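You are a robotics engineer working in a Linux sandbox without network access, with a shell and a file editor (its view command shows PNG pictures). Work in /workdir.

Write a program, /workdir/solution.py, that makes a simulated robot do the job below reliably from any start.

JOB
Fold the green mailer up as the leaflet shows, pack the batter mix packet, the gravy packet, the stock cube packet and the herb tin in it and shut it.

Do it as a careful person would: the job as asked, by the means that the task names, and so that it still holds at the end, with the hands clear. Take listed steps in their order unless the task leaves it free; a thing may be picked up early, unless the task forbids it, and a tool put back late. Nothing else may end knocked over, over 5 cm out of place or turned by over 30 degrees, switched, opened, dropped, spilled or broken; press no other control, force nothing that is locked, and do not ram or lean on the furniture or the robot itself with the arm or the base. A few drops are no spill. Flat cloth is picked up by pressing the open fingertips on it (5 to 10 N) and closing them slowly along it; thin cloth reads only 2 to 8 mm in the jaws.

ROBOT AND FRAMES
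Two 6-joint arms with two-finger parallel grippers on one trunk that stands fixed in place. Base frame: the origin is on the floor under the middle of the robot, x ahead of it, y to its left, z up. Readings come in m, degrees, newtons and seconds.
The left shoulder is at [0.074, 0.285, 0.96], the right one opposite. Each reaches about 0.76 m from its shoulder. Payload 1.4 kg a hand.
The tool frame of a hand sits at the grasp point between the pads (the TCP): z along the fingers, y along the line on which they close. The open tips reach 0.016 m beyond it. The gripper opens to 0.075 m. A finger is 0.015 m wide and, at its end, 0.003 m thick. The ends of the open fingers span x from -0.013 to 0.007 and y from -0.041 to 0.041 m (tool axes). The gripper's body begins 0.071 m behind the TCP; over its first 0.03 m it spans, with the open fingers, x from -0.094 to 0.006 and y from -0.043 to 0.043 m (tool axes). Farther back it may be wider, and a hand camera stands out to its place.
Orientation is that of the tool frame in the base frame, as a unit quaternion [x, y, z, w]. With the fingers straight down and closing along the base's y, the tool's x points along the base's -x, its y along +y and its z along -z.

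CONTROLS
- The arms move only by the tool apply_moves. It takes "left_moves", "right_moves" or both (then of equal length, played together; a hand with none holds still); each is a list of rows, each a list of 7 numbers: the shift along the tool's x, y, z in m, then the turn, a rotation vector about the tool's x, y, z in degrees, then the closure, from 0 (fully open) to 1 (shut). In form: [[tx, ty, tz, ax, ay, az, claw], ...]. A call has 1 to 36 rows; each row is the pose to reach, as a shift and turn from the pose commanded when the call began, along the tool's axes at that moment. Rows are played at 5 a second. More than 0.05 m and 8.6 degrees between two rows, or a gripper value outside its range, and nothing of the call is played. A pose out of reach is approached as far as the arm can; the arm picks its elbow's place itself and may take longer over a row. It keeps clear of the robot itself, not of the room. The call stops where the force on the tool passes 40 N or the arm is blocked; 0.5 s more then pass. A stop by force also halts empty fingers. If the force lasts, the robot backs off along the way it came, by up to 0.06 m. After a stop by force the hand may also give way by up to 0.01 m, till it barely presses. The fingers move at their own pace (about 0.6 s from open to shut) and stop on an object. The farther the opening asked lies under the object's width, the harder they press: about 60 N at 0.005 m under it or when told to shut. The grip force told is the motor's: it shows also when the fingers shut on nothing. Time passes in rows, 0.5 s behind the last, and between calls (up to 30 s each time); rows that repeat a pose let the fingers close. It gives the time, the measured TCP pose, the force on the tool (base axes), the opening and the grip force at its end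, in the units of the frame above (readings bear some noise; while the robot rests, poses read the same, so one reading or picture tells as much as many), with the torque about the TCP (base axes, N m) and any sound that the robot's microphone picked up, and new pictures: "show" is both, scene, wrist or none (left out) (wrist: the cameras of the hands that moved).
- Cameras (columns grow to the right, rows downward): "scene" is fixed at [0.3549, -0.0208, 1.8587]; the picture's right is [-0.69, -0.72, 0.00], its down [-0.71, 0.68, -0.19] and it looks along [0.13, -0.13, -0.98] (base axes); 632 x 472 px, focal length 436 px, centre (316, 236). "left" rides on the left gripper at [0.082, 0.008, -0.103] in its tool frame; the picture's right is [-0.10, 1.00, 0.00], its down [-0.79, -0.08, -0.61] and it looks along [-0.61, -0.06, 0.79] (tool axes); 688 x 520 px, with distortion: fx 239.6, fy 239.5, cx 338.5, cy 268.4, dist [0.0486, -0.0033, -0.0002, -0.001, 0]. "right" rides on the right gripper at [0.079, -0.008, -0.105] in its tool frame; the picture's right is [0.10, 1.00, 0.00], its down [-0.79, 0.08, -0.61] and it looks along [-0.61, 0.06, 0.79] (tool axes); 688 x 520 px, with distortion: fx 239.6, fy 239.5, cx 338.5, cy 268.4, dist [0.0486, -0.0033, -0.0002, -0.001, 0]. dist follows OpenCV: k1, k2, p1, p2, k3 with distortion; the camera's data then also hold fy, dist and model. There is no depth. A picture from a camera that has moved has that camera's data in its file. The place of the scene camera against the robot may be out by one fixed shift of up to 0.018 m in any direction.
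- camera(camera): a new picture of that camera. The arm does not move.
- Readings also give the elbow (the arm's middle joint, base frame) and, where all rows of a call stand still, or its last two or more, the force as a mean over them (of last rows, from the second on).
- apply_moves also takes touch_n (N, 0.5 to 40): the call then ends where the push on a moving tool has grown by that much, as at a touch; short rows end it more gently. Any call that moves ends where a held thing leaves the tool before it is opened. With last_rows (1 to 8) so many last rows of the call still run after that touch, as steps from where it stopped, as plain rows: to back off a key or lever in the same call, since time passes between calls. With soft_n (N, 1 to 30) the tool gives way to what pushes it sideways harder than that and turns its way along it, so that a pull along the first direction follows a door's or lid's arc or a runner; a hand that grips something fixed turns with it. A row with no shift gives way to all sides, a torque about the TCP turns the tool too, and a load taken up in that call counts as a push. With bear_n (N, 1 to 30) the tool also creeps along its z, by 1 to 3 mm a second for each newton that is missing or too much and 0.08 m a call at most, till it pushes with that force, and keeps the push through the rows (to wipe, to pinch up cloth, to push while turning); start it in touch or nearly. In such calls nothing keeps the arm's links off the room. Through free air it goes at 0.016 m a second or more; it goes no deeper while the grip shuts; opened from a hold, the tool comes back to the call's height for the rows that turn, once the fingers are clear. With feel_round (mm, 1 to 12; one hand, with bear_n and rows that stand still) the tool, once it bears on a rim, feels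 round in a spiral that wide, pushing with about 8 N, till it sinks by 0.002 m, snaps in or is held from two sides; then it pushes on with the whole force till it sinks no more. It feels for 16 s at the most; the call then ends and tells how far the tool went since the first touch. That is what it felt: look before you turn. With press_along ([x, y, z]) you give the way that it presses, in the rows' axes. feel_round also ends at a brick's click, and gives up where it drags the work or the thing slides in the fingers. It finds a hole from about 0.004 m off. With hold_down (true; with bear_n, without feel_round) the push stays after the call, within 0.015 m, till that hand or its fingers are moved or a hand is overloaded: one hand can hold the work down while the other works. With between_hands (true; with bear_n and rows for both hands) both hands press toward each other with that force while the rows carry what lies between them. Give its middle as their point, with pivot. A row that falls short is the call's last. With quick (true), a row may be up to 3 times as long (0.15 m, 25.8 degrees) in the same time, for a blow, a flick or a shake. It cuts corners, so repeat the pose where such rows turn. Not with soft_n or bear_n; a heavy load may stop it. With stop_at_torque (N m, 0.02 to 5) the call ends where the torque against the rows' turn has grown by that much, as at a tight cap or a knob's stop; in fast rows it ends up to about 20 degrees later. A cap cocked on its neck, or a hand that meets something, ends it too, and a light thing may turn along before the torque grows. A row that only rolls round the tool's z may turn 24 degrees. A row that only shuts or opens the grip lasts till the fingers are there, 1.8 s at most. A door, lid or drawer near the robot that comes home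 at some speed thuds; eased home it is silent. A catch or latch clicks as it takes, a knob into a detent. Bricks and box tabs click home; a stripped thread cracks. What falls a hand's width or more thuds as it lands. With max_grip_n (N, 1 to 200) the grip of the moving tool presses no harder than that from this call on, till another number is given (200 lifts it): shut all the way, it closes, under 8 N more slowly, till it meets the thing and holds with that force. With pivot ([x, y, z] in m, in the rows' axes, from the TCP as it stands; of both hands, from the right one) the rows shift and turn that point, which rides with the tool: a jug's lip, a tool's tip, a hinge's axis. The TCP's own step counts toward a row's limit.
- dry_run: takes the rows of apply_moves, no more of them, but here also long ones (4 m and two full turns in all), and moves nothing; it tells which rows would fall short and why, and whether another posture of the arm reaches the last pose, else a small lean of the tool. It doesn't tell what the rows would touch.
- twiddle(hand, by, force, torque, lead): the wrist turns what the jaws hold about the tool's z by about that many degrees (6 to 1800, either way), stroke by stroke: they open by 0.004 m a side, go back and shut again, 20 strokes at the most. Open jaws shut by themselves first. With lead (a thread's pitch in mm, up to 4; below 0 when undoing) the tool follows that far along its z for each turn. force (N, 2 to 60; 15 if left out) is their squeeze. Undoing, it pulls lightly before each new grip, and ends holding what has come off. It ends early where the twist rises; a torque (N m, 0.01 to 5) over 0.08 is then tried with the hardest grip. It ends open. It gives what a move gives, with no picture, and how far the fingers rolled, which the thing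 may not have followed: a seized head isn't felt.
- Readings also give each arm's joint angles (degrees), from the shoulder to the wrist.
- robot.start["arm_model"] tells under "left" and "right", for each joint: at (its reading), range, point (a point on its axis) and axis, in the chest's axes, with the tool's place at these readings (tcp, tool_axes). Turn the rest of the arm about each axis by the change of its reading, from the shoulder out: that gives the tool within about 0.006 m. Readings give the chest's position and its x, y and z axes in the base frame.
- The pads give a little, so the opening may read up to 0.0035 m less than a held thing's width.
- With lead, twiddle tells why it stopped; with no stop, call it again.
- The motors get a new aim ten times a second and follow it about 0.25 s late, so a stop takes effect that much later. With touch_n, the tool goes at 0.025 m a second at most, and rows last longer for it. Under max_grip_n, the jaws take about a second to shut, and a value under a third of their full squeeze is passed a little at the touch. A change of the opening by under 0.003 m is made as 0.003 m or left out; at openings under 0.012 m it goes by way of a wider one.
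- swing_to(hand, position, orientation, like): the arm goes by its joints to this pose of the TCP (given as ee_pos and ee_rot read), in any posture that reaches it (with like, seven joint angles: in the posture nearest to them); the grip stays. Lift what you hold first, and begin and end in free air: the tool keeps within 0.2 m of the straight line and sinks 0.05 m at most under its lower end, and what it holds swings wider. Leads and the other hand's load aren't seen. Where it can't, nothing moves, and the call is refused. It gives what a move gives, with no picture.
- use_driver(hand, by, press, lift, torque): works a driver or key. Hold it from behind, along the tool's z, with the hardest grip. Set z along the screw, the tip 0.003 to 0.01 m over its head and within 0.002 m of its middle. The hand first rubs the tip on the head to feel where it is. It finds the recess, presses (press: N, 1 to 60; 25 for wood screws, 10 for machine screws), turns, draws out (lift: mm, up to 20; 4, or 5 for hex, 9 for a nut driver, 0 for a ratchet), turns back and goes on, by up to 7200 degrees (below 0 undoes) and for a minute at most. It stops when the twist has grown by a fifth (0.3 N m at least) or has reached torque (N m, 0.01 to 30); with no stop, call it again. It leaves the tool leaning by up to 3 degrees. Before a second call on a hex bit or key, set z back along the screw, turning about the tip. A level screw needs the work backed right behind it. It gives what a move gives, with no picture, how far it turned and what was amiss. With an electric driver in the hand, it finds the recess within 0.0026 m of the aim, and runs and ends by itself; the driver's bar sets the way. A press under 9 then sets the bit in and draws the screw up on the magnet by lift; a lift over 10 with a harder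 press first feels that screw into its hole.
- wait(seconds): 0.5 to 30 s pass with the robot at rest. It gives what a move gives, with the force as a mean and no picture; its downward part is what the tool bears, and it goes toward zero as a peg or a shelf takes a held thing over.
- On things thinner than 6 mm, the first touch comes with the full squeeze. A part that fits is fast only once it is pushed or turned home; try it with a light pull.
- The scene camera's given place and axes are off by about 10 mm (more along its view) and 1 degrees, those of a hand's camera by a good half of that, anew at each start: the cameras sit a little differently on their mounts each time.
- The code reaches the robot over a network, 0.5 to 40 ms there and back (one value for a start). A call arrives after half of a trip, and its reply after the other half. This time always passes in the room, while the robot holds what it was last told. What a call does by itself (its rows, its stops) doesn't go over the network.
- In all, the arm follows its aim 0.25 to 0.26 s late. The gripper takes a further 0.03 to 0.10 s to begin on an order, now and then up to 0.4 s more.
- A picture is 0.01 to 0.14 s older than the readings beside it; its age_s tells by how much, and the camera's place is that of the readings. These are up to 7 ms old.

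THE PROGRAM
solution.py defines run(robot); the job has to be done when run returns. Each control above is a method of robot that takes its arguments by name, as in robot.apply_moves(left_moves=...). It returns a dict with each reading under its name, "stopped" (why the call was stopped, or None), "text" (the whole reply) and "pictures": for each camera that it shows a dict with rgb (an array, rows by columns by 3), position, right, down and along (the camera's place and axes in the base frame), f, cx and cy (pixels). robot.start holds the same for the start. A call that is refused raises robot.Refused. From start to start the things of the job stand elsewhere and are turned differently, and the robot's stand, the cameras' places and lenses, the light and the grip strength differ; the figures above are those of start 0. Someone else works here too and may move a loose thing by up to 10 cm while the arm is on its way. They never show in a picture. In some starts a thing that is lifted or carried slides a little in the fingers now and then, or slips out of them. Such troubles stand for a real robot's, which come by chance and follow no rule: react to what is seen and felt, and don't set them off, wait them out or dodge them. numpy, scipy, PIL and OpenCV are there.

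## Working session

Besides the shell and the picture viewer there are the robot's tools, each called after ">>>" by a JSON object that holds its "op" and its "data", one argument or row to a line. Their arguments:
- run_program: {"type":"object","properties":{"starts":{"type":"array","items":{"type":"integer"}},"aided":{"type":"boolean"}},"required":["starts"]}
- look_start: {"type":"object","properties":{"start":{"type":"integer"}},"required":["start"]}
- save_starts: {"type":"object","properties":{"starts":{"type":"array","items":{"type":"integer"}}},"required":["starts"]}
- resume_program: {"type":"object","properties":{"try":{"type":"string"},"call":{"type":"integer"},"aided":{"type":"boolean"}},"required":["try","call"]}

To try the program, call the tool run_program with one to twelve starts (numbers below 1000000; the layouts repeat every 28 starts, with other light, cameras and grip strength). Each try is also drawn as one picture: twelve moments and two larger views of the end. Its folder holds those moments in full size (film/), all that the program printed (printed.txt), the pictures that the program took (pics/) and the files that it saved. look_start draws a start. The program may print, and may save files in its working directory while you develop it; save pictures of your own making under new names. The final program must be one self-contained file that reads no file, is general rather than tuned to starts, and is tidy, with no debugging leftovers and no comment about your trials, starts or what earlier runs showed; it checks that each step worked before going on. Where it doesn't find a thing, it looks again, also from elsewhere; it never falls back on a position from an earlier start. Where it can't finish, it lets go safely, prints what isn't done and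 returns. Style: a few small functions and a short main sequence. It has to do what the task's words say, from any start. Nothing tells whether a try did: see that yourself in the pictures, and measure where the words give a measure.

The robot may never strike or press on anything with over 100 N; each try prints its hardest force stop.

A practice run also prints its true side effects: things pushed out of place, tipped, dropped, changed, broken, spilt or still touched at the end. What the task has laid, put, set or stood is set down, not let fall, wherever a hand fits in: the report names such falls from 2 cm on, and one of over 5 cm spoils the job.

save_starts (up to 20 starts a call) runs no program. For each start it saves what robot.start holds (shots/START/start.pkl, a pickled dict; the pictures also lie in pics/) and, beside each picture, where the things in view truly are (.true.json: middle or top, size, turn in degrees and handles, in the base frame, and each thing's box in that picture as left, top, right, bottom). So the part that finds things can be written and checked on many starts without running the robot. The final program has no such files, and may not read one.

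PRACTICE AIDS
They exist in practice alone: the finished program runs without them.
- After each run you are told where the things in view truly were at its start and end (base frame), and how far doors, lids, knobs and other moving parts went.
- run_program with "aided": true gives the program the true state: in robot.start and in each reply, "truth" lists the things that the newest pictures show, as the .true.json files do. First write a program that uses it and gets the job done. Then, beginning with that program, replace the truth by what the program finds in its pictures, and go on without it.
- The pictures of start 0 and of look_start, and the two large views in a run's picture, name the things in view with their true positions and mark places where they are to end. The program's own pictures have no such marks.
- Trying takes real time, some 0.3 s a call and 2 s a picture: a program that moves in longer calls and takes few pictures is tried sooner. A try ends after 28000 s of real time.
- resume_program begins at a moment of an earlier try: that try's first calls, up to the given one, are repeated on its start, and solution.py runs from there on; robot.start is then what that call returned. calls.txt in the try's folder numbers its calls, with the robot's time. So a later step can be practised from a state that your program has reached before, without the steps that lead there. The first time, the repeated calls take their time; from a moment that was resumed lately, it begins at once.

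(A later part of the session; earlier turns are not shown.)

```bash
cd /workdir; sed -n 1,215p src/e_fold.py
```

```text
# ---------------------------------------------------------------- finding and placing the mailer

SQUARE_ON = -90.0
BEST_SPOT = vec(385, 180, TABLE)
SURVEY = (
    {'left': ((340, 370, 130), (-90, -90, 15)), 'right': ((350, -60, 130), (90, 90, 15))},
    {'left': ((330, 300, 150), (0, 0, 20)), 'right': ((330, -10, 140), (20, 60, 30))},
    {'left': ((390, 280, 120), (80, -90, 40)), 'right': ((390, 20, 120), (-40, 80, 42))},
)


def repeat(rig, done, action, *arguments, tries=3):
    """Do something, with more effort each time, till new pictures show that it is done. Tells whether they do.

    A hand that the action leaves pressing goes on holding the mailer.
    """
    for effort in range(tries):
        if done():
            return True
        try:
            action(rig, *arguments, effort)
        except Stopped as stop:
            print(f'Stopped in {action.__name__}: {stop}')
            let_go(rig)
        look_it_over(rig)
    return done()


def until(rig, done, action, *arguments):
    """Repeat something that the job can't go on without."""
    if not repeat(rig, done, action, *arguments, tries=5):
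        raise Unfinished(action.__name__.replace('_', ' ') + " didn't work")


def look_it_over(rig):
    """Look at the mailer and, if it doesn't show as expected, again from higher up and with its walls in doubt."""
    for rise in (0, 50, 100, 25):
        try:
            for arm in rig.arms.values():
                if not arm.is_pressing():
                    arm.stand_back(rise)
            expected = rig.tracker.frame()[0]
            rig.look()
            if np.linalg.norm(rig.from_base(expected)) < 70:
                return
        except Stopped:
            let_go(rig)
            rig.unsure += ['back', 'front']
    raise Unfinished("the mailer isn't to be seen")


def let_go(rig):
    for arm in rig.arms.values():
        if arm.is_pressing() or arm.crowding([arm.aim()]) > 200:
            with suppress(Stopped):
                arm.withdraw(min(arm.opening() + 27, FULL_GAP) * (arm.opening() > 1), 20 * UP - 70 * arm.aim().rot[:, 2])


def survey(rig):
    """Find the mailer, and look at it from several sides to learn the arms' errors."""
    rig.tracker.assume('place', [*BEST_SPOT[:2], SQUARE_ON], vec(20, 20, 5))
    views = []
    for poses in 2 * SURVEY:
        with suppress(Stopped):
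            for hand, (place, leaning) in poses.items():
                rig.arms[hand].travel(rig.local(Aim(vec(*place), lean(*leaning), 0)))
            if not views:
                rig.tracker.locate([rig.view(camera) for camera in ('scene', *SIDE)], 260, 180)
            views += rig.look()
        if len(views) == 3 * len(SURVEY):
            rig.spot = free_spot(rig.tracker, views)
            return
    raise Unfinished("the mailer isn't to be seen")


def free_spot(tracker, views):
    """A place for the flat mailer in good reach of both arms and clear of what isn't bare table."""
    grid = np.array([(x, y, TABLE) for x in range(310, 740, 8) for y in range(-110, 420, 8)])
    votes = np.zeros(len(grid))
    for view in views:
        lens = tracker.lens(view)[0]
        seen = view.shows(lens, tracker.balls(view), grid) & (tracker.shape().distance(grid) > 10)
        columns, rows = np.int32(view.pixels(lens, grid[seen])).T
        warmth = np.log(view.rgb[rows, columns] + 10.0) @ vec(1, 0, -1)
        if seen.any():
            votes[seen] += np.where(warmth < np.percentile(warmth, 65) - 0.22, 1, -1)
    taken = grid[votes > 0]
    spots = [BEST_SPOT + vec(x, y, 0) for x in range(-18, 1, 6) for y in range(0, 81, 8)]
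    return min(spots, key=lambda spot: np.sum(Shape({}, spot, SQUARE_ON).distance(taken) < 28)
               + np.linalg.norm(spot - BEST_SPOT) / 6)


def lies_at(rig, spot):
    origin, yaw = rig.tracker.frame()
    return np.linalg.norm(origin - spot) < 16 and cos(yaw - SQUARE_ON) > cos(5)


def toward(rig, spot, share):
    """The shift and turn that take the mailer a share of the way to a spot."""
    yaw = rig.tracker.frame()[1]
    return share * rig.from_base(spot), rz(share * atan(sin(SQUARE_ON - yaw), cos(SQUARE_ON - yaw)))


def reaching(arm, place):
    """Shut fingers at a place, leaning clear of the trunk near the shoulder, and out for more reach far from it."""
    distance, bearing = arm.from_shoulder(place)
    roll = bearing + arm.side * np.interp(distance, [380, 480], [15, 0])
    return Aim(place, lean(roll, bearing, np.interp(distance, [290, 360, 420, 620], [-28, 0, 0, 42])), 0)


def touch_down(rig, aims):
    """Lower the fingertips onto the table. Gives the heights at which the arms feel it, allowing for their give."""
    rig.move({arm: [shifted(aim, 16 * UP)] for arm, aim in aims.items()}, step=18, track=3, hold=3)
    rig.move({arm: [aim, Aim(force=-6 * UP)] for arm, aim in aims.items()}, step=5, force_step=3, hold=2, keep=True)
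    return {arm: 1.4 * arm.felt_place()[2] + 1 for arm in aims}


NOTCHES = vec(((-171, 69), (171, -69)), ((-171, -69), (171, 69)), ((-100, 261), (171, -69)), ((-171, -69), (100, 261)))


def slide_blank(rig, effort):
    """Catch the flat blank between two fingertips in opposite notches, and slide it to its spot."""
    def at(arm, notch, clear, height, share=0):
        shift, rot = toward(rig, rig.spot, share)
        return reaching(arm, shift + rot @ vec(*notch + clear * np.sign(notch), height))

    def lead(share, **options):
        rot = toward(rig, rig.spot, share)[1]
        rig.move({arm: [shifted(at(arm, notch, 0, table[arm], share), ahead[arm])._replace(
            force=rot @ vec(*-1.5 * np.sign(notch), -2.5))] for arm, notch in notches.items()}, **options)

    notches = min((dict(zip(rig.arms.values(), pair)) for pair in NOTCHES), key=lambda notches: sum(
        arm.crowding([at(arm, notch, 15, 50, share) for share in (0, 0.5, 1)], False) for arm, notch in notches.items()))
    for arm, notch in notches.items():
        arm.travel(at(arm, notch, 14, 80))
    rig.look()
    table = touch_down(rig, {arm: at(arm, notch, 14, 0) for arm, notch in notches.items()})
    ahead = dict.fromkeys(notches, vec(0, 0, 0))
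    lead(0, step=5)
    way = max(np.linalg.norm(at(arm, notch, 0, 0, 1).place[:2] - notch) for arm, notch in notches.items())
    for share in np.minimum(np.arange(20, way + 70, 20) / way, 1):
        lead(share, step=7, hold=0)
        for arm in notches:
            ahead[arm] = np.clip(0.4 * ahead[arm] + 0.5 * (arm.aim().place - arm.felt_place()) * LEVEL, -20, 20)
    rig.move({arm: [at(arm, notch, 4, 12, 1)._replace(force=NO_FORCE), at(arm, notch, 10, 60, 1)]
              for arm, notch in notches.items()}, step=16, force_step=1.5, hold=0)
    rig.tracker.assume('place', [*rig.spot[:2], SQUARE_ON], vec(10, 10, 3))


def carry_mailer(rig, spot, effort):
    def carrying(held):
        return [Aim(shift + rot @ held.place + 2 * UP, rot @ held.rot, 0, NO_FORCE)
                for shift, rot in (toward(rig, spot, share) for share in (0, 0.5, 1))]

    arm = min(rig.arms.values(), key=lambda arm: arm.crowding(carrying(on_front(arm, 40, 90)), False) // 300)
    arm.other.stand_back()
    grip_front(arm, 40, 3)
    arm.move(*carrying(arm.aim()), step=10, turn_step=3, track=2, most=7 + effort, hold=3)
    rig.tracker.assume('place', [*spot[:2], SQUARE_ON], vec(10, 10, 3))
    arm.withdraw(gap=30)


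def bring_to(rig, spot):
    repeat(rig, lambda: lies_at(rig, spot), carry_mailer, spot)


# ---------------------------------------------------------------- holding the mailer

def bear_down(arm, aim, force):
    """Lower the fingertips onto the card and keep pressing."""
    arm.move(Aim(aim.place + 10 * UP), step=15, track=3)
    if force > 10 and arm.joints[2] < 31:
        raise Stopped('the arm is stretched too far to press')
    arm.move(aim, Aim(force=-3 * UP), step=4, track=2, most=1.5)
    arm.move(Aim(force=-force * UP), force_step=4, hold=2, keep=True)


def press_on(arm, aim, force):
    arm.lead_with()
    arm.approach(shifted(aim, 40 * (UP - aim.rot[:, 2])))
    bear_down(arm, aim, force)


def on_front(arm, x, angle):
    inward = 90 + 90 * arm.side
    return Aim(Shape({'front': angle}).point('front', arm.side * x, -106.5), rx(90 - angle) @ lean(inward, inward, 31))


def grip_front(arm, x, force):
    """Take the front wall by its top, hold it upright and press it down."""
    arm.lead_with()
    arm.approach(shifted(on_front(arm, x, arm.rig.angle('front')), 75 * UP)._replace(gap=38))
    arm.move(on_front(arm, x, arm.rig.angle('front')), step=15, track=3)
    arm.grip(0, 50)
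    arm.move(on_front(arm, x, 89)._replace(force=-force * UP), force_step=3)


def hold_floor(rig, place, rot, gap=0):
    if not rig.right.is_pressing():
        press_on(rig.right, Aim(vec(*place, CARD), rot, gap), 19)


def tip_up(arm, pivot, angle):
    """Lift the gripped front wall, so that the mailer tips about a line across it. Gives the aim that sets it down."""
    held, line = arm.aim(), vec(0, pivot, 0)
    arm.move(Aim(force=NO_FORCE), Aim(line + rx(-angle) @ (held.place - line), rx(-angle) @ held.rot),
             step=12, force_step=5, track=4, hold=2)
    return held


# ---------------------------------------------------------------- the front and back walls

def expect_wall(rig, wall):
```

```bash
cd /workdir; sed -n 215,700p src/e_fold.py; cat src/g_main.py
```

```text
def expect_wall(rig, wall):
    """Folding a wall far over bends its ears back."""
    rig.expect(wall, 89)
    for hand in SIDE:
        rig.expect(f'{hand} {wall} ear', -28)


def pinch_up_wing(rig, effort):
    """Stand one finger behind the flat left wing's crease, and prise its edge up with the other."""
    def tipped(angle):
        return turn([0, angle, 0]) @ lean(90, 90, 20)

    arm, press, squeeze = rig.left, 16 + 2.5 * effort, 11 + 1.7 * effort
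    arm.lead_with(FULL_GAP / 2)
    arm.approach(Aim(vec(-161, 208, 60), tipped(-2), FULL_GAP))
    touch_down(rig, {arm: Aim(vec(-161, 208, 0))})
    arm.lead_with(-20)
    arm.move(Aim(force=-press * UP), force_step=4)
    arm.grip(0, squeeze)
    arm.lead_with(-arm.opening() / 2)
    arm.move(Aim(force=vec(0.35 * squeeze, 0, -press)), Aim(rot=tipped(48)), turn_step=2.5)
    rig.expect('left wing', 20)
    arm.grip(FULL_GAP, rows=3)
    start = arm.aim().place
    arm.move(Aim(force=NO_FORCE), Aim(start + vec(-10, 0, 30), tipped(22)), Aim(start + 70 * UP, tipped(0)),
             force_step=5, hold=0)


def hold_floor_for_back(rig):
    hold_floor(rig, (40, -13), lean(130, 130, 32), 46)


def lift_lid(rig, effort):
    """Slip a finger under the lifted wing and swing the lid up once, so that it stays off the table."""
    def at(angle):
        bearing = np.interp(angle, [10, 50], [40, 15])
        return Aim(vec(-105, 66.5 + 145 * cos(angle), 3 + 145 * sin(angle)), lean(90 + bearing, bearing, 64))

    until(rig, lambda: rig.angle('left wing') > 14, pinch_up_wing)
    arm, rot = rig.left, at(0).rot
    hold_floor_for_back(rig)
    arm.lead_with(-np.sign(rot[2, 1]) * FULL_GAP / 2)
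    arm.approach(Aim(vec(-165, 170, 70), rot, FULL_GAP))
    arm.move(Aim(vec(-165, 170, 22)))
    arm.move(Aim(vec(-160, 175, 4)), step=5, track=2, most=2)
    arm.move(Aim(vec(-108, 212, 4)), step=8, track=3, most=2)
    rig.expect('back', 35)
    arm.move(*map(at, range(6, 79 + 6 * effort, 6)), step=16, track=3)
    rig.wait(3)
    arm.move(at(60), at(45), at(28), Aim(at(28).place + vec(-80, -20, 0)), hold=0)


def lift_front_edge(rig, effort):
    """Rock the blank onto its raised lid, prop the front edge up with a finger, and press the floor down again."""
    def at(angle, force):
        edge = vec(-36, -66.5 - 65 * cos(angle), 65 * sin(angle))
        rot = lean(0, 90, np.interp(angle, [25, 70], [30, 10]))
        return Aim(edge + np.interp(angle, [25, 70], [27, 14]) * rot[:, 2], rot, FULL_GAP, vec(0, force, 0))

    until(rig, lambda: rig.angle('back') > 26, lift_lid)
    let_go(rig)
    rig.right.stand_back()
    arm, on_floor = rig.left, Aim(vec(53, -10, CARD), lean(90, 180, 42), 0)
    arm.lead_with(-FULL_GAP / 2)
    arm.approach(Aim(vec(-36, -140, 110), lean(0, 90, 15), FULL_GAP))
    press_on(rig.right, Aim(vec(80, 115, CARD), lean(60, 135, 42), 0), 3)
    rig.right.withdraw()
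    arm.move(Aim(vec(-36, -120, 55), at(25, 0).rot), at(25, 0), step=12, track=3)
    rig.right.move(shifted(on_floor, 70 * UP))
    rig.expect('front', 35)
    bear_down(rig.right, on_floor, 19)
    arm.move(*(at(angle, 5) for angle in np.linspace(25, 72 + 4 * effort, 5)), step=8, track=3, hold=3)
    arm.move(at(45, 0), Aim(at(45, 0).place + vec(0, -20, 60)), step=15, hold=0)
    rig.right.withdraw()


def raise_front(rig, effort):
    """Get a finger under the lifted edge and push the wall far past upright, as it springs back."""
    def at(angle, clear=0.0):
        rot = lean(0, 45, np.interp(angle, [45, 135], [6, 25]))
        if angle > 85:
            return Aim(vec(-30, -66.5 - 54 * cos(angle - 2), 1.5 + 54 * sin(angle - 2)), rot, FULL_GAP, NO_FORCE)
        edge = vec(-30, -67.5 - clear - 65 * cos(angle), 1.5 + 65 * sin(angle))
        return Aim(edge + 12 * rot[:, 2], rot, FULL_GAP, NO_FORCE)

    def pushing(angle):
        way = angle + np.interp(angle, [15, 70], [45, 0])
        return at(angle)._replace(force=np.interp(angle, [30, 60, 100, 150], [8, 4, 3, 6]) * vec(0, sin(way), cos(way)))

    until(rig, lambda: rig.angle('front') > 16, lift_front_edge)
    arm = rig.left
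    hold_floor(rig, (22, 33), lean(105, 178, 42))
    arm.lead_with(-FULL_GAP / 2)
    arm.approach(shifted(at(rig.angle('front'), 10), 55 * UP))
    start = min(rig.angle('front'), 85)
    arm.move(at(start, 10), step=12, track=3)
    arm.move(at(start)._replace(force=vec(0, 6, 0)), step=5)
    expect_wall(rig, 'front')
    arm.move(*map(pushing, np.linspace(start + 5, 151 + 2 * effort, 16)), step=10, track=2, most=5, hold=3)
    rig.wait(3)
    arm.move(*map(at, (130, 100, 85, 70)), Aim(at(70, 5).place + 50 * UP), step=15, force_step=4, hold=0)
    rig.right.withdraw()


def raise_back(rig, effort):
    """Reach under the lid and push it over toward the front wall, then press the back wall itself down."""
    def at(angle, x=-78, lever=120, press=0):
        bearing = np.interp(angle, [20, 60, 120], [25, 10, 0])
        return Aim(vec(x, 66.5 + lever * cos(angle), 3 + lever * sin(angle)),
                   lean(90 + bearing, bearing, np.interp(angle, [90, 130, 145], [58, 48, 28])), 0,
                   press * vec(0, 0.1, -1))

    def swing(start, end, **options):
        arm.move(*(at(angle, lever=np.interp(angle, [20, 65, 134], [120, 145, 105]))
                   for angle in np.linspace(start, end, 9)[1:]), **options)

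    bring_to(rig, rig.spot)
    until(rig, lambda: rig.angle('back') > 16, lift_lid)
    arm, start = rig.left, max(rig.angle('back') - 17, 8)
    hold_floor_for_back(rig)
    arm.approach(shifted(at(start, -180), 35 * UP))
    arm.move(at(start, -175), at(start), step=8, track=3)
    rig.expect('back', 60)
    swing(start, 103, step=18, track=3, hold=12)
    swing(103, 45)
    rig.right.withdraw()
    hold_floor(rig, (160, -25), lean(100, 180, 34))
    swing(45, 134, step=18, track=3)
    expect_wall(rig, 'back')
    arm.move(at(137, -55, 82, 3), at(140, -35, 56, 6), at(151 + 2 * effort, -35, 54, 11),
             step=8, turn_step=6, track=2, most=5, hold=3)
    rig.wait(3)
    arm.move(at(130, -45, 60), at(100, -60, 80), at(75, -78, 100), Aim(at(72, -190).place + 20 * UP, lean(115, 25, 50)),
             force_step=4, hold=0)
    rig.right.withdraw()


# ---------------------------------------------------------------- ears and wings

FLAPS = {   # where a finger pushes each flap, how far, and how the tool leans at first and at last
    'left front ear': ((-149, -90.5), 154, lean(170, 0, 10), lean(170, 0, 10)),
    'right front ear': ((149, -90.5), 154, lean(180, 180, 30), lean(180, 180, 30)),
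    'left back ear': ((-149, 88), 154, lean(110, 15, 42), lean(160, 90, 40)),
    'right back ear': ((149, 88), 163, lean(90, 180, 42), lean(48, 115, 39)),
    'left wing': ((-136, 195), 155, lean(110, 15, 38), lean(140, 80, 42)),
    'right wing': ((136, 195), 160, lean(90, 180, 42), lean(55, 115, 42)),
}
EARS, FOLDED_IN = ('back ear', 'front ear'), 83
WATCHING_WING = Aim(vec(170, -10, 170), lean(30, 170, 35), 0)


def fold_flap(arm, name, effort):
    """Push a flap round its crease, far enough to spring back to a right angle."""
    rig, (spot, farthest, first_lean, last_lean) = arm.rig, FLAPS[name]

    def at(angle, clear=5):
        shape = rig.shape({name: angle, 'lid': lid + is_wing * np.interp(angle, [90, 155], [0, -18])})
        place, crease = shape.point(name, *spot, -clear), shape.hinges[CREASES.index(name)][1]
        return Aim(place + crease * max(24 - place[2], 0) / crease[2],
                   blend(first_lean, last_lean, np.clip((angle - 25) / 115, 0, 1)), 0)

    start, lid, is_wing = rig.angle(name), rig.angle('lid'), 'wing' in name
    behind = shifted(at(start), -34 * rig.shape({name: max(start - 8, 0)}).inward(name) * LEVEL)
    arm.approach(shifted(behind, -70 * first_lean[:, 2]))
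    arm.move(behind, step=20, track=2, hold=0)
    rig.expect(name, 90)
    rig.tracker.loosen('lid', 6 * is_wing)
    arm.move(*map(at, np.linspace(start - 4, farthest + 3 * effort, 12)), step=13, turn_step=8, track=2, hold=2)
    rig.wait(3)
    arm.move(*map(at, range(133, 84, -16)), step=20, turn_step=8, hold=0)
    arm.move(shifted(arm.aim(), 25 * UP - 55 * arm.aim().rot[:, 2]), hold=0)


def crease_wing(arm, name):
    """Take a wing by its faces and twist it forward. A push on the uncreased wing might fold the lid instead."""
    def at(angle, gap=0):
        inward = 90 + (90 - angle) * arm.side
        return Aim(rig.shape({name: angle}).point(name, arm.side * 119, 200),
                   rx(rig.angle('lid')) @ lean(inward, inward, 36), gap)

    rig = arm.rig
    astride = at(rig.angle(name), 46)
    arm.approach(shifted(astride, arm.mirrored(65, 0, 45)))
    arm.move(astride, step=15, track=3)
    arm.grip(0, 40)
    rig.expect(name, 42)
    arm.move(*map(at, (25, 45, 65, 85)), turn_step=7, track=3, hold=3)
    arm.move(at(50), turn_step=8)
    arm.withdraw(30, -60 * arm.aim().rot[:, 2])


def fold_flaps(rig, arm, names, effort):
    let_go(rig)
    grip_front(arm.other, 80 if arm.side > 0 else 72, 9)
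    arm.other.hold_fast()
    rig.unsure += {arm.other.hand + ' front ear'} - rig.tracker.locked
    for name in names:
        if 'wing' in name and rig.angle(name) < 30:
            crease_wing(arm, name)
        if rig.angle(name) < FOLDED_IN:
            fold_flap(arm, name, effort)
    arm.other.withdraw(gap=30)


def fold_in(rig, arm, flaps):
    names = [f'{arm.hand} {flap}' for flap in flaps]
    until(rig, lambda: min(map(rig.angle, names)) >= FOLDED_IN, fold_flaps, arm, names)


def fold_on_both_sides(rig, flaps):
    for arm in (rig.right, rig.left):
        bring_to(rig, rig.spot)
        fold_in(rig, arm, flaps)


def fold_wings(rig):
    rig.right.post = WATCHING_WING
    fold_on_both_sides(rig, ['wing'])


# ---------------------------------------------------------------- the side walls

WALL_LEAN = 24


def room_by_wing(arm):
    return arm.rig.shape().point(arm.hand + ' wing', arm.side * 140, 167)[1] - 63.5


def flatten_wing(rig, arm, effort):
    """Bend a wing back out of the side wall's way."""
    rot = {'left': lean(160, 75, 40), 'right': lean(48, 115, 40)}[arm.hand]
    hold_for_side(arm)
    arm.approach(Aim(arm.mirrored(150, 0, 165), rot, 0))
    rig.expect(arm.hand + ' wing', 0)
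    arm.move(Aim(arm.mirrored(138, 30, 148)), Aim(arm.mirrored(138, 100 + 7 * effort, 148)), step=12, track=3)
    rig.wait(2)
    arm.move(Aim(arm.mirrored(140, 40, 150)), Aim(arm.mirrored(170, 0, 165)), hold=0)


def set_back(rig, arm, effort):
    """Push the lid by its wing till the back wall is just short of upright: its ears lie down, its wing keeps clear."""
    def at(angle, clear):
        place = rig.shape({'back': angle}).point(arm.hand + ' wing', arm.side * 121, 194, 2 - way * (14.5 + clear))
        return Aim(place, lean(90, 90 + 80 * arm.side, 42), 0)

    start = rig.angle('back')
    way, end = (1, 87 + 2 * effort) if start < 85 else (-1, 92 - 1.5 * effort)
    hold_for_side(arm)
    arm.approach(shifted(at(start, 13), arm.mirrored(70, -10, 25)))
    arm.move(at(start, 13), step=15, track=3)
    rig.expect('back', 86)
    arm.move(at(end, 0), step=8, track=2, hold=3)
    arm.move(at(end, 12), shifted(at(end, 12), arm.mirrored(80, 0, 15)), hold=0)


def hold_for_side(arm):
    if not arm.other.is_pressing():
        grip_front(arm.other, 45, 14)
    arm.other.hold_fast()


SIDE_ROLLING = (   # the angles of the outer wall, top and inner wall; the jaws' tilt and gap; the force
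    (30, 10, 8, 42, 0, 2), (45, 12, 9, 33, 0, 2), (60, 14, 9, 27, 15, 2.5), (75, 15, 10, 24, 30, 2.5),
    (90, 18, 10, 25, 46, 4), (90, 35, 10, 26, 64, 5), (90, 52, 10, 27, 74, 4), (90, 70, 10, 25, 66, 4),
    (90, 86, 10, 20, 60, 4), (90, 100, 10, 15, 57, 4), (90, 100, 25, 12, 54, 3), (90, 96, 42, 8, 51, 3),
    (90, 92, 60, 4, 46, 3))
SIDE_ROLLING_AGAIN = ((70, 45, 45, 38, 75, 2), (90, 52, 20, 32, 72, 2), *SIDE_ROLLING[7:])


def pushing_side(arm, outer, top, inner, tilt, gap=0, force=0):
    """The jaws across a side wall, one finger pushing on its inner wall, the hand leaning clear of the lid."""
    shape, panel = Shape(side_folded(arm.hand, outer, top, inner)), arm.hand + ' inner'
    rot = rx(np.interp(outer, [30, 75], [0, WALL_LEAN])) @ lean(90, 90 + 90 * arm.side, tilt)
    place = shape.point(panel, arm.side * 222, np.interp(outer, [30, 75], [-35, -12]), -2)
    return Aim(place - arm.side * gap / 2 * rot[:, 1], rot, gap, force * shape.inward(panel))


def expect_side(arm, *angles):
    for crease, angle in side_folded(arm.hand, *angles).items():
        arm.rig.tracker.assume(crease, angle, 4)
    arm.rig.unsure.append(arm.hand + ' outer')


def crease_side(rig, arm, effort):
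    """Tip the mailer to get a finger under its flat side, and raise that part of the way.

    In a second try the finger goes under the outer wall itself, as one of the creases beyond it may have given first.
    """
    def at(*row):
        aim = pushing_side(arm, *row)
        return shifted(aim, (arm.mirrored(108, 0, 8) - aim.place) * (0.4, 0, 0.4) * min(effort, 1))

    under = at(4.5, 0, 0, 50)
    outside = under._replace(place=arm.mirrored(262, -35, 10))
    hold_for_side(arm)
    arm.approach(shifted(outside, arm.mirrored(5, 0, 53)))
    arm.move(outside, step=15, track=3)
    held = tip_up(arm.other, 66.5, 19 + 2 * effort)
    arm.move(under, step=10, track=3, most=2)
    expect_side(arm, 38, 1, 1)
    rig.move({arm: [at(10, 4, 3, 50, 0, 2)], arm.other: [Aim(*held[:2]), held]}, step=8, force_step=4)
    arm.move(*(at(*row) for row in SIDE_ROLLING[:4]), step=10, turn_step=8, track=3, hold=4)
    arm.move(at(45, 0, 0, 35), Aim(arm.mirrored(250, -30, 85)), Aim(arm.mirrored(250, -30, 130)),
             step=20, turn_step=8, force_step=4, hold=0)


def roll_side(rig, arm):
    """Push the side up by its inner wall and, if nothing is in its way, bend that over the ears between the jaws."""
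    outer, top, inner = map(rig.angle, side_folded(arm.hand, 0, 0, 0))
    if top + inner < 40:
        rows, away = [(np.clip(outer - 14, 4.5, 28), 0, 0, 44), *SIDE_ROLLING], arm.mirrored(40, 0, 5)
    else:
        rows, away = [(outer - 5, top, inner, 45, FULL_GAP), *SIDE_ROLLING_AGAIN], arm.mirrored(30, 0, 30)
    path, rising = [pushing_side(arm, *row) for row in rows], sum(row[0] < 80 for row in rows)
    arm.approach(shifted(path[0], away + arm.mirrored(15, 0, 50)))
    arm.move(shifted(path[0], away), grip=15, hold=0)
    arm.move(*path[:rising], step=10, turn_step=8, track=2, hold=0)
    if np.linalg.norm(arm.felt_place() - arm.aim().place) > 16:
        arm.move(*path[rising - 2::-1], shifted(path[0], away), hold=0)
        return False
    expect_side(arm, 50, 55, 50)
    arm.move(*path[rising:], step=10, turn_step=8, track=2, hold=0)
    return True


def astride_wall(arm, height, tilt, gap):
    return Aim(arm.mirrored(103, -10, height), rx(WALL_LEAN) @ lean(90, 90 + 90 * arm.side, tilt), gap, NO_FORCE)


def squeeze_side(arm):
    """Squeeze the doubled wall, rocking the jaws to ease its tabs over the floor. Tells whether it stays closed."""
    arm.move(astride_wall(arm, 28, -4, 32), step=4)
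    for squeeze in (25, 25, 35, 45) if arm.felt_place()[2] < 48 else ():
        arm.grip(0, squeeze, rows=4)
        arm.move(astride_wall(arm, 30, 11, 0), astride_wall(arm, 30, -8, 0), turn_step=2.5, hold=2)
        arm.grip(arm.opening() + 7, rows=3)
        arm.move(astride_wall(arm, 36, -1, arm.gap), step=10, track=2)
        arm.grip(0, 8)
        if arm.opening() < 11.5:
            return arm.opening() > 6.5
    return False


def press_side_home(rig, arm, effort):
    """Press on the inner edge of a doubled wall's top, so that its tabs sink into their slots."""
    let_go(rig)
    top = Aim(arm.mirrored(101 - 2 * (-1) ** effort, 0, 70), lean(0, 90 - 90 * arm.side, 8), 38)
    press_on(rig.left, top, 22 + 2 * effort)
    rig.left.withdraw()


def fold_side(rig, arm, effort):
    def is_creased():
        return rig.angle(arm.hand + ' outer') > 25 and rig.shape().point(arm.hand + ' inner', arm.side * 243, 0)[2] > 45

    rig.listening_to = arm.hand
    if rig.angle(arm.hand + ' outer') > 82:
        return press_side_home(rig, arm, effort)
    fold_in(rig, arm, EARS)
    until(rig, lambda: rig.angle(arm.hand + ' wing') < 7, flatten_wing, arm)
    until(rig, is_creased, crease_side, arm)
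    until(rig, lambda: rig.angle('back') > 83 and room_by_wing(arm) > 1.5 * effort, set_back, arm)
    hold_for_side(arm)
    if roll_side(rig, arm) and squeeze_side(arm):
        expect_side(arm, 90, 81, 98)
        if rig.clicks[arm.hand] < 2:
            arm.move(astride_wall(arm, 16, -5, 0), astride_wall(arm, 30, -1, 0), step=2)
        arm.withdraw(gap=38)
    else:
        arm.withdraw(FULL_GAP, arm.mirrored(50, 0, 75))


def side_is_home(rig, hand):
    return rig.angle(hand + ' outer') > 82 and rig.clicks[hand] >= 2


def fold_side_walls(rig):
    for arm in (rig.right, rig.left):
        bring_to(rig, rig.spot)
        until(rig, lambda: side_is_home(rig, arm.hand), fold_side, arm)
        rig.tracker.lock({**side_folded(arm.hand, 90, 81, 98), arm.hand + ' front ear': 90, arm.hand + ' back ear': 90})
        let_go(rig)
        look_it_over(rig)
    rig.tracker.lock({'front': 89, 'back': 90})


# ---------------------------------------------------------------- the tuck flap and the lid

OVER_LID = lean(180, 0, 15)
WATCHING_LID = Aim(vec(230, -62, 150), lean(210, 210, 30), 0)


def hold_right_wall(rig):
    """Press on the right wall's narrow top, and feel whether the fingertips stay on it."""
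    arm = rig.right
    for x in (101.5, 97.5, 105.5, 93.5):
        press_on(arm, Aim(vec(x, 25, 68), lean(90, 175, 38), 0), 8)
        if arm.felt_place()[2] > 58:
            arm.move(Aim(force=-18 * UP), force_step=4, hold=2, keep=True)
            if arm.felt_place()[2] > 50:
                return
        arm.withdraw()
    raise Stopped('the fingertips slip off the right wall')


def lid_lowered(rig):
    return rig.angle('back') + rig.angle('lid') - 90


def crease_tuck(rig, effort):
    """Take the tuck flap by its faces and twist it forward, then bend it on down with the upper finger."""
    def on_tuck(angle, y, lid):
        return Shape({'back': 90, 'lid': lid, 'tuck': angle - lid}).point('tuck', 10, y)

    def twisting(angle, gap=0, press=4):
        return Aim(on_tuck(angle, 274.7, np.interp(angle, [start, 80], [resting, -5])), rx(angle) @ OVER_LID, gap,
                   -press * UP)

    def bending(angle, press=3):
        fingertip = on_tuck(angle, 319, resting + np.interp(angle, [80, 120], [4, -1])) - rx(max(angle, 70)) @ vec(0, -2, 21)
        return Aim(fingertip - rx(70) @ vec(0, 23, 0), rx(70) @ OVER_LID, 46, -press * UP)

    bring_to(rig, rig.spot)
    arm, resting = rig.left, lid_lowered(rig)
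    start = np.clip(resting + rig.angle('tuck'), 8, 60)
    hold_right_wall(rig)
    astride = twisting(start, 52, 0)
    arm.approach(shifted(astride, rx(start) @ vec(-140, 0, 45)))
    arm.move(shifted(astride, rx(start) @ vec(-70, 0, 15)), astride, step=16, track=3)
    arm.grip(0, 40)
    rig.expect('tuck', 68)
    arm.move(*map(twisting, np.linspace(start + 10, 80, 6)), step=12, turn_step=6, track=3, hold=3)
    arm.move(twisting(60, 0, 0), turn_step=8, force_step=4)
    arm.grip(46, rows=3)
    arm.move(bending(50, 0), *map(bending, np.linspace(65, 120 + 3 * effort, 5)), step=8, track=2, most=2, hold=2)
    rig.wait(2)
    arm.move(bending(90, 1), bending(55, 0), step=12)
    arm.withdraw(shift=-45 * arm.aim().rot[:, 2])
    rig.right.withdraw()


def swing_lid_shut(rig, effort):
    """Fold the tuck flap under with one finger, carry the lid down with both in the jaws, and press it home."""
    def folding(angle, force=0.0, clear=3):
        shape = Shape({'back': 90, 'lid': np.interp(angle - start, [0, 30, 60], [resting, lid + 3, lid]), 'tuck': angle})
        place = shape.point('tuck', 25, np.interp(angle, [50, 90], [292, 298.7]), -clear) + rx(slant) @ vec(0, 32, 0)
        return Aim(place, rx(slant) @ OVER_LID, 64, force * (shape.inward('tuck') - UP / 3))

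    def carrying(angle, tilt, gap, force, inward=0):
        shape = Shape({'back': 90.5, 'lid': angle})
        on_lid = shape.point('lid', 25, np.interp(angle - tilt, [0, 20], [232, 224.7]), -2)
        return Aim(on_lid - rx(tilt) @ vec(0, gap / 2, 0), rx(tilt) @ OVER_LID, gap,
                   force * shape.inward('lid') - inward * rx(angle) @ UP)

    until(rig, lambda: rig.angle('tuck') > 50 or lid_lowered(rig) > 35, crease_tuck)
    arm, start, resting = rig.left, rig.angle('tuck'), lid_lowered(rig)
    if resting > 66 and resting + start > 165:
        press_on(arm, Aim(rig.shape().point('lid', 0, 245, -2), OVER_LID, 0), 18)
        return arm.withdraw()
    lid = np.clip(resting - 8, 0, 45)
    slant = max(5, lid - 12)
    hold_right_wall(rig)
    arm.approach(shifted(folding(start, 0, 22), 15 * UP))
    arm.move(folding(start, 0, 22), folding(start), step=10, track=3)
    rig.expect('lid', 35)
    rig.expect('tuck', 85)
    arm.move(*(folding(angle, np.interp(angle, [55, 90], [0, 4])) for angle in np.linspace(start + 15, 128, 5)),
             step=8, track=2, most=2)
    if not -11 < arm.felt_place()[2] - arm.aim().place[2] < 18:
        raise Stopped("the tuck flap didn't fold under")
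    arm.move(carrying(lid + 2, slant, 38, 2, 5), step=4, hold=0, grip=40)
    arm.move(*(carrying(angle, max(slant, angle - 28), 38, 3.5, 3) for angle in np.linspace(lid + 10, 62, 7)),
             step=12, hold=0)
    arm.move(carrying(74, 40, 38, 4, 2), carrying(78, 20, 40, 4), carrying(81, 0, 44, 4), carrying(83, -8, 60, 4),
             step=4, hold=0)
    arm.move(carrying(88, -4, 75, 6), carrying(90, 0, 75, 12), step=5, force_step=3, hold=3)
    if arm.felt_place()[2] < 72:
        rig.tracker.assume('lid', 90, 1)
    arm.withdraw(shift=140 * UP)
    rig.right.withdraw()


def shut_lid(rig):
    rig.right.post = WATCHING_LID
    until(rig, lambda: lid_lowered(rig) > 80, swing_lid_shut)


# ---------------------------------------------------------------- the job

STEPS = (
    ('find the mailer', survey),
    ('lay it within reach', lambda rig: repeat(rig, lambda: lies_at(rig, rig.spot), slide_blank, tries=5)),
    ('fold the front wall', lambda rig: until(rig, lambda: rig.angle('front') > 84, raise_front)),
    ('fold the back wall', lambda rig: until(rig, lambda: rig.angle('back') > 82, raise_back)),
    ('fold the ears in', lambda rig: fold_on_both_sides(rig, EARS)),
    ('fold the side walls', fold_side_walls),
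    ('pack the packets and the tin', pack),
    ("fold the lid's wings", fold_wings),
    ('fold the tuck flap and shut the lid', shut_lid),
)


def run(robot):
    rig = Rig(robot)
    for number, (_, step) in enumerate(STEPS):
        try:
            step(rig)
        except (Unfinished, Stopped, robot.Refused) as trouble:
            print(f'Gave up ({trouble}). Not done:', '; '.join(name for name, _ in STEPS[number:]))
            let_go(rig)
            return
    print('The mailer is folded, packed and shut.')
```

```bash
cd /workdir; cat dev/mk.sh dev/brief.sh dev/seg.sh dev/ed.py dev/st.py; ls dev; ls runs | tail -18
```

```text
# usage: bash dev/mk.sh ["python lines"]  -> development solution.py
cd /workdir; cat src/[a-z]_*.py > dev/core.py; cat dev/core.py dev/wrap.py > solution.py; echo "$1" >> solution.py
# usage: brief.sh RUN -> one line of checkpoints for each start, and the warnings
for d in /workdir/runs/$1_start*; do echo "--- $(basename $d)"; grep -E "^==|^EXC|   !#" $d/log.txt | grep -v STEP | sed -E 's/ t=[0-9]+ real=[0-9]+//; s/^== //; s/ 0$//; s/^ +//; s/out of reach, approached as fa?r?/OOR/; s/ right/ R/; s/ left/ L/' | cut -c1-${2:-70} | tr '\n' '|'; echo; done
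# usage: seg.sh RUN_startS FROM TO [exclude regex]
awk -v a=$2 -v b=$3 '{if(match($0,/#[0-9]+/)){n=substr($0,RSTART+1,RLENGTH-1)+0}} n>=a&&n<=b' /workdir/runs/$1/log.txt | grep -vE "${4:-^$}" | sed -E 's/ real=[0-9]+//; s/ err\([^)]*\)//; s/ \(the readings.*//; s/; the commanded.*//' | if [ -z "$ITEMS" ]; then sed -E 's/ (batte|gravy|stock|herb )\([^)]*\)//g'; else cat; fi | cut -c1-170
"""tiny edit helper: from ed import *; R('e_fold','old','new')"""
import glob
def path(k): return glob.glob(f'/workdir/src/{k}*.py')[0] if '/' not in k else k
def R(k,*pairs):
    p=path(k); s=open(p).read()
    for a,b in zip(pairs[::2],pairs[1::2]):
        if s.count(a)!=1: print('!! count',s.count(a),repr(a[:70]))
        s=s.replace(a,b)
    open(p,'w').write(s)
def D(k,start,end,new):
    "replace from start up to (not including) end"
    p=path(k); s=open(p).read(); a=s.index(start); b=s.index(end,a+1) if end else len(s); open(p,'w').write(s[:a]+new+s[b:])
"""load a checkpoint offline: from st import *; rig=at('101_start9',427)"""
import sys,os,pickle,importlib.util,numpy as np
sp=importlib.util.spec_from_file_location('sol','/workdir/solution.py'); S=importlib.util.module_from_spec(sp); sp.loader.exec_module(S)
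np.set_printoptions(precision=1,suppress=True,linewidth=150)
def at(run,n):
    p=f'/workdir/runs/{run}/st/{n}.pkl'
    class R: start=pickle.load(open(p,'rb'))[0]['reply']
    rig=S.Rig(R); S._load(rig,p); return rig
__pycache__
allf.py
areas.py
best.pkl
boxm.py
brief.sh
build.sh
cam.py
capfit.py
caps.pkl
cmplook.py
col.py
core.py
dry.pkl
ed.py
errfit.py
evalook.py
findtest.py
fit0.py
fnd.py
inbox.py
items.py
jl.py
kin.py
layouts.pkl
lib.py
lid.txt
loctest.py
mk.sh
mock.py
mock2.py
mont.py
ops.py
packchk.py
pk.txt
plan.py
poses.pkl
refine.py
relook.py
seg.sh
sh2.sh
sh3.sh
show.sh
slidechk.py
snaps.py
st.py
sum.sh
sweep.py
tints.pkl
vis.py
wrap.py
127_start70
127_start71
127_start75
127_start77
128_start57
128_start58
128_start60
128_start61
128_start66
128_start69
128_start71
128_start77
128_start78
128_start79
128_start80
128_start82
129_start82
130_start82
```

```bash
cd /workdir; sed -n '/^def crease_tuck/,$p' src_128/e_fold.py
```

```text
def crease_tuck(rig, effort):
    """Take the tuck flap by its faces and twist it forward."""
    def at(angle, gap=0, press=4):
        lid = np.interp(angle, [40, 80], [0, -6])
        shape = Shape({'back': 90, 'lid': lid, 'tuck': angle - lid})
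        return Aim(shape.point('tuck', 10, 274.7), rx(angle) @ OVER_LID, gap, -press * UP)

    arm = rig.left
    hold_right_wall(rig)
    astride = at(8, 52, 0)
    arm.approach(shifted(astride, vec(-140, 0, 45)))
    arm.move(Aim(astride.place + vec(-70, 0, 15)), astride, step=16, track=3)
    arm.grip(0, 40)
    rig.expect('tuck', 46)
    arm.move(*map(at, np.linspace(18, 80 + 3 * effort, 6)), step=12, turn_step=6, track=3, hold=3)
    rig.wait(2)
    arm.move(at(55, 0, 0), turn_step=8, force_step=4)
    arm.withdraw(30, -65 * arm.aim().rot[:, 2])
    rig.right.withdraw()


def swing_lid_shut(rig, effort):
    """Fold the tuck flap under with one finger, carry the lid down with both in the jaws, and press it home."""
    def folding(angle, force=0.0, clear=3):
        shape = Shape({'back': 90, 'lid': np.interp(angle, [50, 85, 140], [resting, lid + 3, lid]), 'tuck': angle})
        place = shape.point('tuck', 25, np.interp(angle, [50, 90], [292, 298.7]), -clear) + rx(slant) @ vec(0, 32, 0)
        return Aim(place, rx(slant) @ OVER_LID, 64, force * (shape.inward('tuck') - UP / 3))

    def carrying(angle, tilt, gap, force, inward=0):
        shape = Shape({'back': 90.5, 'lid': angle})
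        return Aim(shape.point('lid', 25, 224.7, -2) - rx(tilt) @ vec(0, gap / 2, 0), rx(tilt) @ OVER_LID, gap,
                   force * shape.inward('lid') - inward * rx(angle) @ UP)

    until(rig, lambda: rig.angle('tuck') > 35, crease_tuck)
    arm, start, resting = rig.left, rig.angle('tuck'), rig.angle('back') + rig.angle('lid') - 90
    if resting > 66 and resting + start > 165:
        press_on(arm, Aim(rig.shape().point('lid', 0, 245, -2), OVER_LID, 0), 18)
        return arm.withdraw()
    lid = np.clip(resting - 8, 0, 45)
    slant = max(5, lid - 12)
    hold_right_wall(rig)
    arm.approach(shifted(folding(start, 0, 22), 15 * UP))
    arm.move(folding(start, 0, 22), folding(start), step=10, track=3)
    rig.expect('lid', 35)
    rig.expect('tuck', 85)
    arm.move(*(folding(angle, np.interp(angle, [55, 90], [0, 5])) for angle in np.linspace(start + 20, 140, 6)),
             step=8, track=2)
    arm.move(carrying(lid + 2, slant, 38, 2, 5), step=4, hold=0, grip=40)
    arm.move(*(carrying(angle, max(slant, angle - 28), 38, 3.5, 3) for angle in np.linspace(lid + 10, 62, 7)),
             step=12, hold=0)
    arm.move(carrying(74, 40, 38, 4, 2), carrying(78, 20, 40, 4), carrying(81, 0, 44, 4), carrying(83, -8, 60, 4),
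             step=4, hold=0)
    arm.move(carrying(88, -4, 75, 6), carrying(90, 0, 75, 12), step=5, force_step=3, hold=3)
    if arm.felt_place()[2] < 72:
        rig.tracker.assume('lid', 90, 1)
    arm.withdraw(shift=140 * UP)
    rig.right.withdraw()


def shut_lid(rig):
    rig.right.post = WATCHING_LID
    until(rig, lambda: rig.angle('back') + rig.angle('lid') > 170, swing_lid_shut)
```

```bash
cd /workdir; cat src/a_base.py | sed -n 1,183p
```

```text
"""Fold the green mailer, pack the three packets and the herb tin in it, and shut it.

A model of the mailer's panels is fitted to the pictures. The fit tells where the mailer
lies, how far each crease is folded, and how far the arms are off their readings. Each
step is planned from that fit, checked with new pictures, and repeated if it fell short.

Lengths are in mm, angles in degrees and forces in N. In the mailer's frame the origin
lies on the table under the middle of its floor, x points to its right wall and y to its lid.
"""
import re
from collections import Counter, namedtuple
from contextlib import suppress

import cv2
import numpy as np
from scipy.ndimage import map_coordinates
from scipy.optimize import least_squares
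from scipy.spatial.distance import cdist
from scipy.spatial.transform import Rotation

TABLE = 740.0
SIDE = {'left': -1, 'right': 1}
OTHER = {'left': 'right', 'right': 'left'}


class Unfinished(Exception):
    """A step that can't be done."""


class Stopped(Exception):
    """A hand met something that it didn't expect."""


# ---------------------------------------------------------------- geometry

def vec(*values):
    return np.array(values, float)


def unit(v):
    return v / (np.linalg.norm(v, axis=-1, keepdims=True) + 1e-12)


def cos(angle):
    return np.cos(np.radians(angle))


def sin(angle):
    return np.sin(np.radians(angle))


def atan(y, x):
    return np.degrees(np.arctan2(y, x))


def heading(angle):
    return vec(cos(angle), sin(angle), 0)


def turn(rotation_vector):
    return cv2.Rodrigues(np.radians(np.array(rotation_vector, float)))[0]


def turn_between(a, b):
    """The rotation vector, in a's axes, that takes orientation a to b."""
    return np.degrees(cv2.Rodrigues(a.T @ b)[0].ravel())


def rx(angle):
    return turn([angle, 0, 0])


def rz(angle):
    return turn([0, 0, angle])


def blend(a, b, share):
    return a @ turn(share * turn_between(a, b))


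def box_distance(points, low, high):
    return np.linalg.norm(points - np.clip(points, low, high), axis=-1)


UP, LEVEL = vec(0, 0, 1), vec(1, 1, 0)
FINGERS_DOWN = np.diag([-1.0, 1, -1])


def lean(roll, toward=0, tilt=0):
    """Fingers down, their sloping side facing `roll`, their tips swung `toward` a heading."""
    return turn(np.cross(heading(toward), UP) * tilt) @ rz(roll) @ FINGERS_DOWN


# ---------------------------------------------------------------- the arms' build

JOINT_LOW = vec(-148, -88, 2, -88, 2, -118)
JOINT_HIGH = vec(173, 118, 175, 88, 178, 118)
JOINT_ZERO = vec(0, 0, 90, 90, 90, 0)
JOINT_POINTS = vec((60, 0, 919.1), (80, 0, 960), (80, 0, 1224), (325, 0, 1284), (325, 0, 1210), (325, 0, 1174.7))
JOINT_STIFFNESS = vec(80, 80, 80, 10, 10, 10) * 1000 * np.pi / 180    # N mm a degree
FINGERTIP = vec(-3, 0, 16)
FULL_GAP = 75.0
TRUNK = vec((-70, -430, 830), (170, 430, 890))

Posture = namedtuple('Posture', 'tcp rot points axes')


def posture(hand, joints):
    """The tool's pose and the joints' axes in the base frame."""
    s = -SIDE[hand]
    shoulder = vec(0, 300 * s, 0)
    rest_axes = vec((0, 0, -s), (0, 1, 0), (0, 1, 0), (0, 1, 0), (s, 0, 0), (0, 0, s))
    rot, shift, points, axes = np.eye(3), shoulder, [], []
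    for point, axis, angle in zip(JOINT_POINTS, rest_axes, joints - JOINT_ZERO):
        points.append(rot @ point + shift)
        axes.append(rot @ axis)
        rot = rot @ turn(axis * angle)
        shift = points[-1] - rot @ point
    return Posture(rot @ vec(281, 0, 1043.7) + shift, rot @ FINGERS_DOWN, np.array(points), np.array(axes))


def joints_for(hand, tcp, rot):
    """The joint angles of a tool pose, with a stretched elbow if it is out of reach."""
    s = -SIDE[hand]
    wrist = tcp + rot @ vec(-44, 0, -166.3) - vec(60, 300 * s, 960)
    azimuth = atan(wrist[1], wrist[0])
    m = rz(-azimuth) @ rot @ FINGERS_DOWN
    pitch, swing, roll = atan(m[0, 2], m[2, 2]), atan(-m[1, 2], np.hypot(m[1, 0], m[1, 1])), atan(m[1, 0], m[1, 1])
    out, up = np.hypot(*wrist[:2]) - 20 + 74 * sin(pitch), wrist[2] + 74 * cos(pitch)
    upper, fore = 264, np.hypot(245, 60)
    elbow = np.degrees(np.arccos(np.clip((out ** 2 + up ** 2 - upper ** 2 - fore ** 2) / (2 * upper * fore), -1, 1)))
    lift = atan(out, up) - atan(fore * sin(elbow), upper + fore * cos(elbow))
    bend = elbow + atan(60, 245)
    return vec(-s * azimuth, lift, bend, pitch - lift - bend + 180, 90 + s * swing, s * roll)


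def joint_room(joints):
    """How far the nearest joint is from its limit; a stretched elbow counts as one."""
    return min((joints - JOINT_LOW).min(), (JOINT_HIGH - joints).min(), joints[2] - 25)


def nearest_joints(hand, place, rot, point, errors):
    """Joint readings that bring a point of the tool to a place, giving up some lean if need be."""
    true = joints_for(hand, place - rot @ point, rot)
    error = errors(true - errors(true))
    if joint_room(true - error) >= 3:
        return true - error

    def miss(joints):
        pose = posture(hand, joints + error)
        return np.r_[pose.tcp + pose.rot @ point - place, 0.3 * turn_between(pose.rot, rot)]

    low, high = JOINT_LOW + vec(3, 3, 26, 3, 3, 3), JOINT_HIGH - 3
    return least_squares(miss, np.clip(true - error, low + 1, high - 1), bounds=(low, high), max_nfev=30).x


def weight_torques(hand, joints):
    """What the arm's own weight loads each joint with, in N m."""
    pose = posture(hand, joints)
    p = pose.points
    links = ((1.2, (p[1] + p[2]) / 2), (1.0, (p[2] + p[3]) / 2), (0.45, p[4]), (0.4, p[5]),
             (0.6, pose.tcp + pose.rot @ vec(-40, 0, -110)))
    levers = np.cross(pose.axes, UP)
    torques = np.zeros(6)
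    for carried_by, (mass, middle) in enumerate(links, 2):
        torques[:carried_by] += mass * 9.81e-3 * np.sum((middle - p) * levers, axis=1)[:carried_by]
    return torques


def arm_balls(hand, joints, gap):
    """Middles and radii of balls that fill the arm. The last three are its camera and bracket."""
    pose = posture(hand, joints)
    p = pose.points
    limbs = [*np.linspace(p[1], p[2], 6), *np.linspace(p[2], p[3], 6)[1:], p[4] + 30 * -SIDE[hand] * pose.axes[4]]
    tool = [(-44, 0, z, 38) for z in (-165, -135)]
    tool += [(x, y, -90, 26) for x in (-72, -44, -16) for y in (-28, 28)]
    for s in (-1, 1):
        tool += [(x, s * (gap / 2 + y), z, r) for x, y, z, r in
                 ((-3, 1, 11, 6), (-6, 1, 0, 9), (-11, 1, -14, 13), (-10, 4, -34, 16), (-28, 4, -36, 16),
                  (-12, 8, -58, 18), (-44, 8, -60, 18))]
    tool = np.array(tool + [(25, 0, -112, 16), (52, 0, -118, 16), (86, 0, -112, 28)])
    middles = np.r_[limbs, pose.tcp + tool[:, :3] @ pose.rot.T]
    return middles, np.r_[np.full(len(limbs), 46), tool[:, 3]]
```

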